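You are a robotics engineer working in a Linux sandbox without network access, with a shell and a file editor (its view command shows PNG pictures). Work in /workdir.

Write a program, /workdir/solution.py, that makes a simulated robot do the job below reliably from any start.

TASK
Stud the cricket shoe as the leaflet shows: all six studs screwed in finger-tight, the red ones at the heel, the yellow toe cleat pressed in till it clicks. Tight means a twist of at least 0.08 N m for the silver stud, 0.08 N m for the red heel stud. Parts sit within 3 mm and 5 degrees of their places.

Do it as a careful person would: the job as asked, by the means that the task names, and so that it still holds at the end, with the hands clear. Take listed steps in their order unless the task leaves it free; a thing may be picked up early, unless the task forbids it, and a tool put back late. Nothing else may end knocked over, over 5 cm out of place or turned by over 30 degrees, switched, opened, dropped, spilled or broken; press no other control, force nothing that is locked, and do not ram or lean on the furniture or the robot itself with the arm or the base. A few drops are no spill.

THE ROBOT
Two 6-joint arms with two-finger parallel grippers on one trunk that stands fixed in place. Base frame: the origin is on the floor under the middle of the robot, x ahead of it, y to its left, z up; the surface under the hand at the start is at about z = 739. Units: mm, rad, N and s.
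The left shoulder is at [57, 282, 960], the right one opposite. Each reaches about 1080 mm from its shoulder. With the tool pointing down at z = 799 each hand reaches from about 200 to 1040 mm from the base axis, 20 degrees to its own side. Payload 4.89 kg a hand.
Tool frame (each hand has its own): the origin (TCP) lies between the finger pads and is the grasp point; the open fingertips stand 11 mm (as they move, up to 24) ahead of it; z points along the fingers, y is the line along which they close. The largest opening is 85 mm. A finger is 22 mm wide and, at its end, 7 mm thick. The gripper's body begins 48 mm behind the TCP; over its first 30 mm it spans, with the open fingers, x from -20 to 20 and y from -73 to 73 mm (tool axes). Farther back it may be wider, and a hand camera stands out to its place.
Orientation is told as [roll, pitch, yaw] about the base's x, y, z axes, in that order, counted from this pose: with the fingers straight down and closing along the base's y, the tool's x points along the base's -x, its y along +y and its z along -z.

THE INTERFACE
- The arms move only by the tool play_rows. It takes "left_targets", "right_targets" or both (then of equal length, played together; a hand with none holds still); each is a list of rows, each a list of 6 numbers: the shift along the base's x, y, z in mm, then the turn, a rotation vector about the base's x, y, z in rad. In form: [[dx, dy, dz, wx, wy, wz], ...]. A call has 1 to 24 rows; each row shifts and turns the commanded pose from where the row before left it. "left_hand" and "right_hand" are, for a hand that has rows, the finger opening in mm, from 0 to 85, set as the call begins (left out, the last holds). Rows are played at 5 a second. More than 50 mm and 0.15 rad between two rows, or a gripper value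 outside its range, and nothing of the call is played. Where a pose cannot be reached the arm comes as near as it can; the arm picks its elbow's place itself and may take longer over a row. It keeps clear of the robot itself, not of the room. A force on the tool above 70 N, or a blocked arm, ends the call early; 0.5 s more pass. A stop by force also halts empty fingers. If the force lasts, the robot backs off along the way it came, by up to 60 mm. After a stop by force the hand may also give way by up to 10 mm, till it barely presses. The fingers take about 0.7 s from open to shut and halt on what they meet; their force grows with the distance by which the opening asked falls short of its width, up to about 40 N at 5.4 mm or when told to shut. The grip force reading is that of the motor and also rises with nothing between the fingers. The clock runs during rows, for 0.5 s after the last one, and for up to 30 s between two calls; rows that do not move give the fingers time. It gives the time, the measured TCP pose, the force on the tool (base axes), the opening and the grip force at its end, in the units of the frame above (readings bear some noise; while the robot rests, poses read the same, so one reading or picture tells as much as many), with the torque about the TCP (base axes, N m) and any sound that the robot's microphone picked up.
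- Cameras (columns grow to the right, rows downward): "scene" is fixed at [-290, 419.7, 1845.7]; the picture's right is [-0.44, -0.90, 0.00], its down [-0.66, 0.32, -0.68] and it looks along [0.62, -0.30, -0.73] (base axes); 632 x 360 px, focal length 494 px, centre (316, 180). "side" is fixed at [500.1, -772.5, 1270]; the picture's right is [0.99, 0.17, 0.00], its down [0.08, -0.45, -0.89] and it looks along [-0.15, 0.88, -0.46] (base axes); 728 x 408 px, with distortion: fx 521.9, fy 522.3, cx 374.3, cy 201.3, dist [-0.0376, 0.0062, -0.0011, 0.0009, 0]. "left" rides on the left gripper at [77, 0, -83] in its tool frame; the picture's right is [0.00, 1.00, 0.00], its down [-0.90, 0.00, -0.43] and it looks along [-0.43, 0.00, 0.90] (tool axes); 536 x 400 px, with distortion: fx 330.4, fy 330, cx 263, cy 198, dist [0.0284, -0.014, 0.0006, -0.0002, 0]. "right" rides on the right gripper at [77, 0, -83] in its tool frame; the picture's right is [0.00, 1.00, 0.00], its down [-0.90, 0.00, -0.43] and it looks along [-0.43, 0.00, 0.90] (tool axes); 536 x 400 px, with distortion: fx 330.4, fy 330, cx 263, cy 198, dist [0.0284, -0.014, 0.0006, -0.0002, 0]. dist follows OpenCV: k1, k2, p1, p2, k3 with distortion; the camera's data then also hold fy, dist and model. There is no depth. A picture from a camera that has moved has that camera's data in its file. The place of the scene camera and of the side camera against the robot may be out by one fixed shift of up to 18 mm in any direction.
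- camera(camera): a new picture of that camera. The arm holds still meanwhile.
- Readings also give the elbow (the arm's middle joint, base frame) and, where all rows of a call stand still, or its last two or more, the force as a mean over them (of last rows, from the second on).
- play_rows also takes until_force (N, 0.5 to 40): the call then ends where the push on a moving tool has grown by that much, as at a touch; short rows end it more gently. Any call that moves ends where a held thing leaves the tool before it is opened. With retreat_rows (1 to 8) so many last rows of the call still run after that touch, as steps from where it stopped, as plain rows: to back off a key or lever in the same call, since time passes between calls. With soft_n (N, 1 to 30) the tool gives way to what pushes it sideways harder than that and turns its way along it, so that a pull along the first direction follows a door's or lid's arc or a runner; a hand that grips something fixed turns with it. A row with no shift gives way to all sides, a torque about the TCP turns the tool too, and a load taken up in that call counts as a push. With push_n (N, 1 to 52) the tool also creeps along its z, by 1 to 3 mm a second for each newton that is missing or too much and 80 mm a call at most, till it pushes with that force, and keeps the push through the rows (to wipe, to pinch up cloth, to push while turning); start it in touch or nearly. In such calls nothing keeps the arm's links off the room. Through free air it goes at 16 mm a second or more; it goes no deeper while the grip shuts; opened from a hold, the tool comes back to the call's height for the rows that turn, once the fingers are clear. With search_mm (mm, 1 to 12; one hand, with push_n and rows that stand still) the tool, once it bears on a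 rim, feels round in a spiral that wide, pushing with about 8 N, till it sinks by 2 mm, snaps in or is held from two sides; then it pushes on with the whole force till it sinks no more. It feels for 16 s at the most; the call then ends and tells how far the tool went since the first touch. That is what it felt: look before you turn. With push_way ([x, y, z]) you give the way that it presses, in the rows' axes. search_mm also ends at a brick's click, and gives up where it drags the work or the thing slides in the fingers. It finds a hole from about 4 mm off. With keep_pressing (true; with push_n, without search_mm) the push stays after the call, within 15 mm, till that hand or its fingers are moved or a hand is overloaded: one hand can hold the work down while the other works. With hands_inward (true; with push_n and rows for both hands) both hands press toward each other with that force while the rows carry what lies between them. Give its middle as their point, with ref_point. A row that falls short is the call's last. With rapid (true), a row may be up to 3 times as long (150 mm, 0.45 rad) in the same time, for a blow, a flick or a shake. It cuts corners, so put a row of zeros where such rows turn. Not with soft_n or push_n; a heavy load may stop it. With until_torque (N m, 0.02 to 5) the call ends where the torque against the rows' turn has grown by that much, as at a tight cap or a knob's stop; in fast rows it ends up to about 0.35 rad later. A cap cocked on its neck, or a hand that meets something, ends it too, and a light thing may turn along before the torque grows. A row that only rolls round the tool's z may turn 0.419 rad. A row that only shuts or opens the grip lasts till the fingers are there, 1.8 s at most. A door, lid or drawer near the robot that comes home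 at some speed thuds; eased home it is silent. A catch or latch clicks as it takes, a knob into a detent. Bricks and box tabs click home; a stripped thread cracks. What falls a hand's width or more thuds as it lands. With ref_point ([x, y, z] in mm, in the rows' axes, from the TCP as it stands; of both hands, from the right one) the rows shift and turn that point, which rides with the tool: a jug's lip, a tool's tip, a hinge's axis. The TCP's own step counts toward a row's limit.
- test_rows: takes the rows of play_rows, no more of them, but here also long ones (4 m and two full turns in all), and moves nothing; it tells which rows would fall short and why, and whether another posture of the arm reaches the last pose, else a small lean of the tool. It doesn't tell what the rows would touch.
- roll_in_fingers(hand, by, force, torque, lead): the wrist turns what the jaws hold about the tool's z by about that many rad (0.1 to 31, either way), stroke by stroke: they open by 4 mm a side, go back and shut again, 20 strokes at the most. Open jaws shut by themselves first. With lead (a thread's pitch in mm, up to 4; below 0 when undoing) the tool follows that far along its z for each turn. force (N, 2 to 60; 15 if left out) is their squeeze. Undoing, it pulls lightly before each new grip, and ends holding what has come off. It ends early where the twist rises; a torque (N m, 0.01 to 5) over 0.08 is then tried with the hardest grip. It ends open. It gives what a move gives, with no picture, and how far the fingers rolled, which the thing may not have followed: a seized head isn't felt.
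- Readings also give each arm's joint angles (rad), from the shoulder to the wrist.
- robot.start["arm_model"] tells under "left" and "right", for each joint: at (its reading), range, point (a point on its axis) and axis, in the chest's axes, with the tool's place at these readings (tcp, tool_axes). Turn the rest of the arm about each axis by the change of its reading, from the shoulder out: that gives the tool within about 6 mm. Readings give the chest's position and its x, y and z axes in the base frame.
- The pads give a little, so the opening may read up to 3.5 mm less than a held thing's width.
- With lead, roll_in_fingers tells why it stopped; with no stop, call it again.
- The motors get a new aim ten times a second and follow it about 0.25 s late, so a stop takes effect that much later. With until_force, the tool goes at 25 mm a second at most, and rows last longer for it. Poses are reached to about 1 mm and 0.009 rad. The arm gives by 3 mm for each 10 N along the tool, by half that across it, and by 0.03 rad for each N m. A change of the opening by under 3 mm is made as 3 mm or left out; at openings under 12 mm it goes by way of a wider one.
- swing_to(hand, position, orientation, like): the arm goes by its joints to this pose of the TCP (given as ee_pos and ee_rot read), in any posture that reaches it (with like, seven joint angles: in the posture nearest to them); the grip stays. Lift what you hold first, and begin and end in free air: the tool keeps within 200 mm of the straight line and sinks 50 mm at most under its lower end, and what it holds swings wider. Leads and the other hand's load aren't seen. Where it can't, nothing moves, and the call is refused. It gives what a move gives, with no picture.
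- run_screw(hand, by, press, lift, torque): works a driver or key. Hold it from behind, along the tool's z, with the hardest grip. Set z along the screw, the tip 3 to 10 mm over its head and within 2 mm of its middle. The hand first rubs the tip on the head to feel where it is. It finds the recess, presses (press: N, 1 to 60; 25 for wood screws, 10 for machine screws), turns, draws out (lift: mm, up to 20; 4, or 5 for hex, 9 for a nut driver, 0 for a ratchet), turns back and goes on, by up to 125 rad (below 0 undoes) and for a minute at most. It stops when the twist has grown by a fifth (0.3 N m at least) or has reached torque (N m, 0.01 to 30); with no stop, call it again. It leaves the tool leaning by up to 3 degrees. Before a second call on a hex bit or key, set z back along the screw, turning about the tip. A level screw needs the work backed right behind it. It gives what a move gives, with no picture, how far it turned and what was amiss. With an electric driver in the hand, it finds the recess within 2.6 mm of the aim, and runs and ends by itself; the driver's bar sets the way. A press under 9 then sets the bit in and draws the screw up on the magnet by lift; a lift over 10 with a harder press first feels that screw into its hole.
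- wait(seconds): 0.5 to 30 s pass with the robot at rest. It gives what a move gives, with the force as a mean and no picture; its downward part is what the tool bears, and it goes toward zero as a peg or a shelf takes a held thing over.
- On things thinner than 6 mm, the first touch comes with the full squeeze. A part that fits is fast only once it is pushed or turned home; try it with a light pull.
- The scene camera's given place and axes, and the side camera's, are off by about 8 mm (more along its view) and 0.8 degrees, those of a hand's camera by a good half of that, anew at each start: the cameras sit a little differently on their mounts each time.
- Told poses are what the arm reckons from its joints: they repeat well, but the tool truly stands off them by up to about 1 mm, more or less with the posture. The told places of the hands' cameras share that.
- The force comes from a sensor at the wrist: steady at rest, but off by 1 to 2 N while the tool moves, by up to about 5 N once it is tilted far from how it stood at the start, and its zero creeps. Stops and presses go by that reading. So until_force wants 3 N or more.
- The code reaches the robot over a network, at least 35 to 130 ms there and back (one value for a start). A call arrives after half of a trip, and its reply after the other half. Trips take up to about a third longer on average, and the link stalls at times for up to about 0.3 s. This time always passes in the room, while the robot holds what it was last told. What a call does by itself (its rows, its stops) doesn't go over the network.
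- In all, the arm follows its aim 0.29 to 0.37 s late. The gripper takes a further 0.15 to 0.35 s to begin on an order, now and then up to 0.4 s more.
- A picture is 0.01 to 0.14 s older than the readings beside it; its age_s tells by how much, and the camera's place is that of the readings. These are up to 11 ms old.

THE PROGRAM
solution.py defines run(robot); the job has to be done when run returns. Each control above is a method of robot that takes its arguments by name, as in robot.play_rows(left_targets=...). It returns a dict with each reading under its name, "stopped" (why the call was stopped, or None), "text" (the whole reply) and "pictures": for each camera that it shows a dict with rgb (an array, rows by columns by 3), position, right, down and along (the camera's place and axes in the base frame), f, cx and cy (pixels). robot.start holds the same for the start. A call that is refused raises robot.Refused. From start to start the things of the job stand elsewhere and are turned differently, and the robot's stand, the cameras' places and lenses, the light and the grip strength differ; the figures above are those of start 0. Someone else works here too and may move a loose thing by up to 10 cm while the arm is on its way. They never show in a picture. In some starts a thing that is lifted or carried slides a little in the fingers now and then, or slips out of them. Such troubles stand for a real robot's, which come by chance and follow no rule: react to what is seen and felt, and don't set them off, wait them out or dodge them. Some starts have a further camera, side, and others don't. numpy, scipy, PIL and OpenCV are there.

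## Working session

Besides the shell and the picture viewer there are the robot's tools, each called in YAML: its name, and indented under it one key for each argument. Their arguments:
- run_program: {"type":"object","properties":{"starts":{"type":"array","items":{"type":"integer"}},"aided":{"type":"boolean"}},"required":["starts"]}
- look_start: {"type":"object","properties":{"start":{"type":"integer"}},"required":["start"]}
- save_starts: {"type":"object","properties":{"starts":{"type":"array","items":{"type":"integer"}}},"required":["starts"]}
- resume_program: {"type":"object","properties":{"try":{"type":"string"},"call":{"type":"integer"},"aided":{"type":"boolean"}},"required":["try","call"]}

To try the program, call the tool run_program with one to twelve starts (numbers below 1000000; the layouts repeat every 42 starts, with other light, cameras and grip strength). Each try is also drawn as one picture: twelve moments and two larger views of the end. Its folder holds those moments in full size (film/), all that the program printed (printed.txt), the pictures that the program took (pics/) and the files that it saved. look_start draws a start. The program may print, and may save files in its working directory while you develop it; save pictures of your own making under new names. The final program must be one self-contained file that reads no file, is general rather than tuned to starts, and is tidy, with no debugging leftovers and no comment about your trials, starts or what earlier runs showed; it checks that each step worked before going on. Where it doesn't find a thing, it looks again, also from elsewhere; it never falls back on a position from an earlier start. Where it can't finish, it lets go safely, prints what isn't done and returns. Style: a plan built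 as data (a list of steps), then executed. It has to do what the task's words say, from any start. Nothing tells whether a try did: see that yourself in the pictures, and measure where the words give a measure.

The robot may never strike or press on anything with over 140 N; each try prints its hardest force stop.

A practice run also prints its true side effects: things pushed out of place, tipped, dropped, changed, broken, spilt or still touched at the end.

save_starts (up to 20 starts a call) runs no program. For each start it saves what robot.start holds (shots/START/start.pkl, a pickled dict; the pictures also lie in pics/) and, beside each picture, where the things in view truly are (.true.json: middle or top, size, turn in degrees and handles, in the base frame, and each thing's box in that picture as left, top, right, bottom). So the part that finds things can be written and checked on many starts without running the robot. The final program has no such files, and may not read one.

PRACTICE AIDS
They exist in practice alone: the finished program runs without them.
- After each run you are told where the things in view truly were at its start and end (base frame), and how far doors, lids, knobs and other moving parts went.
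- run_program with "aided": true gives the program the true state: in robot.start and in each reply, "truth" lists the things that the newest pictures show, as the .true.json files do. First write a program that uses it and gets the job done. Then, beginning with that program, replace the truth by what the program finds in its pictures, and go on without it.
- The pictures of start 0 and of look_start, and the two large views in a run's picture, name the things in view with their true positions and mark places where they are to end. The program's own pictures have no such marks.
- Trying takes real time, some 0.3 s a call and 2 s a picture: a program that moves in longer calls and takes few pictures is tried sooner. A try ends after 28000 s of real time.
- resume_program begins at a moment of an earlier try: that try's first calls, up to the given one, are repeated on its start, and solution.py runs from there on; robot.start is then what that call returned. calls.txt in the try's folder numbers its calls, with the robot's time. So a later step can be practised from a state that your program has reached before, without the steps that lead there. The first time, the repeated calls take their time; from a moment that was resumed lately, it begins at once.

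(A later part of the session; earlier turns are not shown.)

View /tmp/m.png

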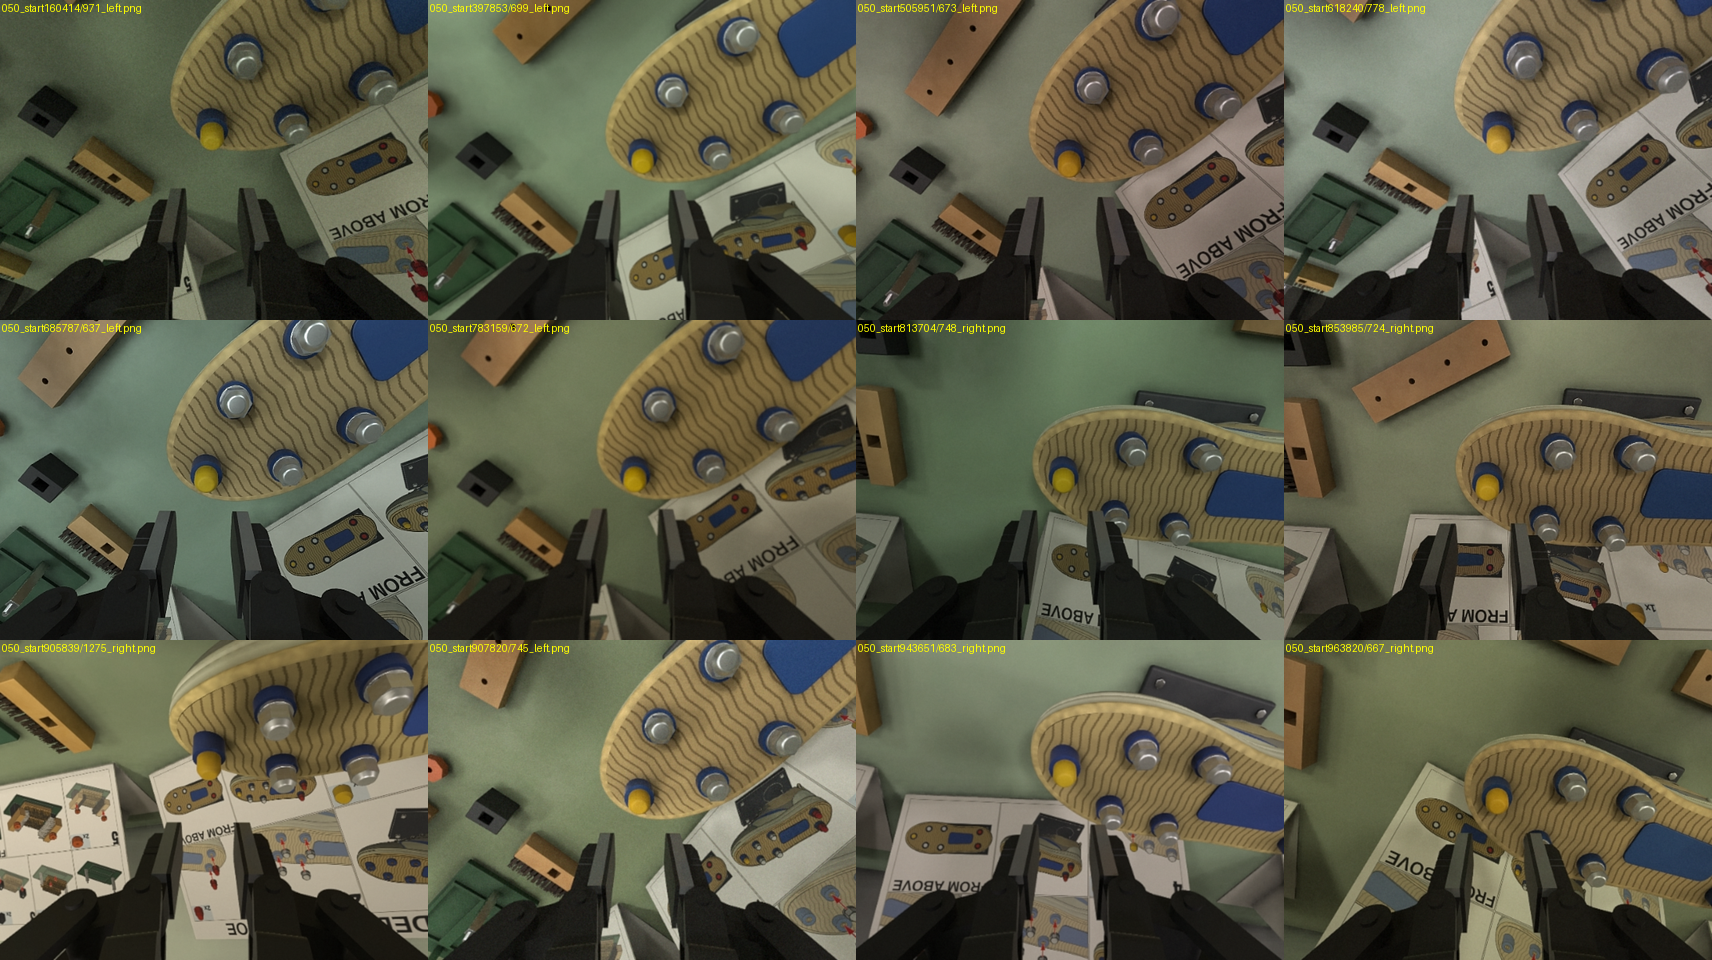

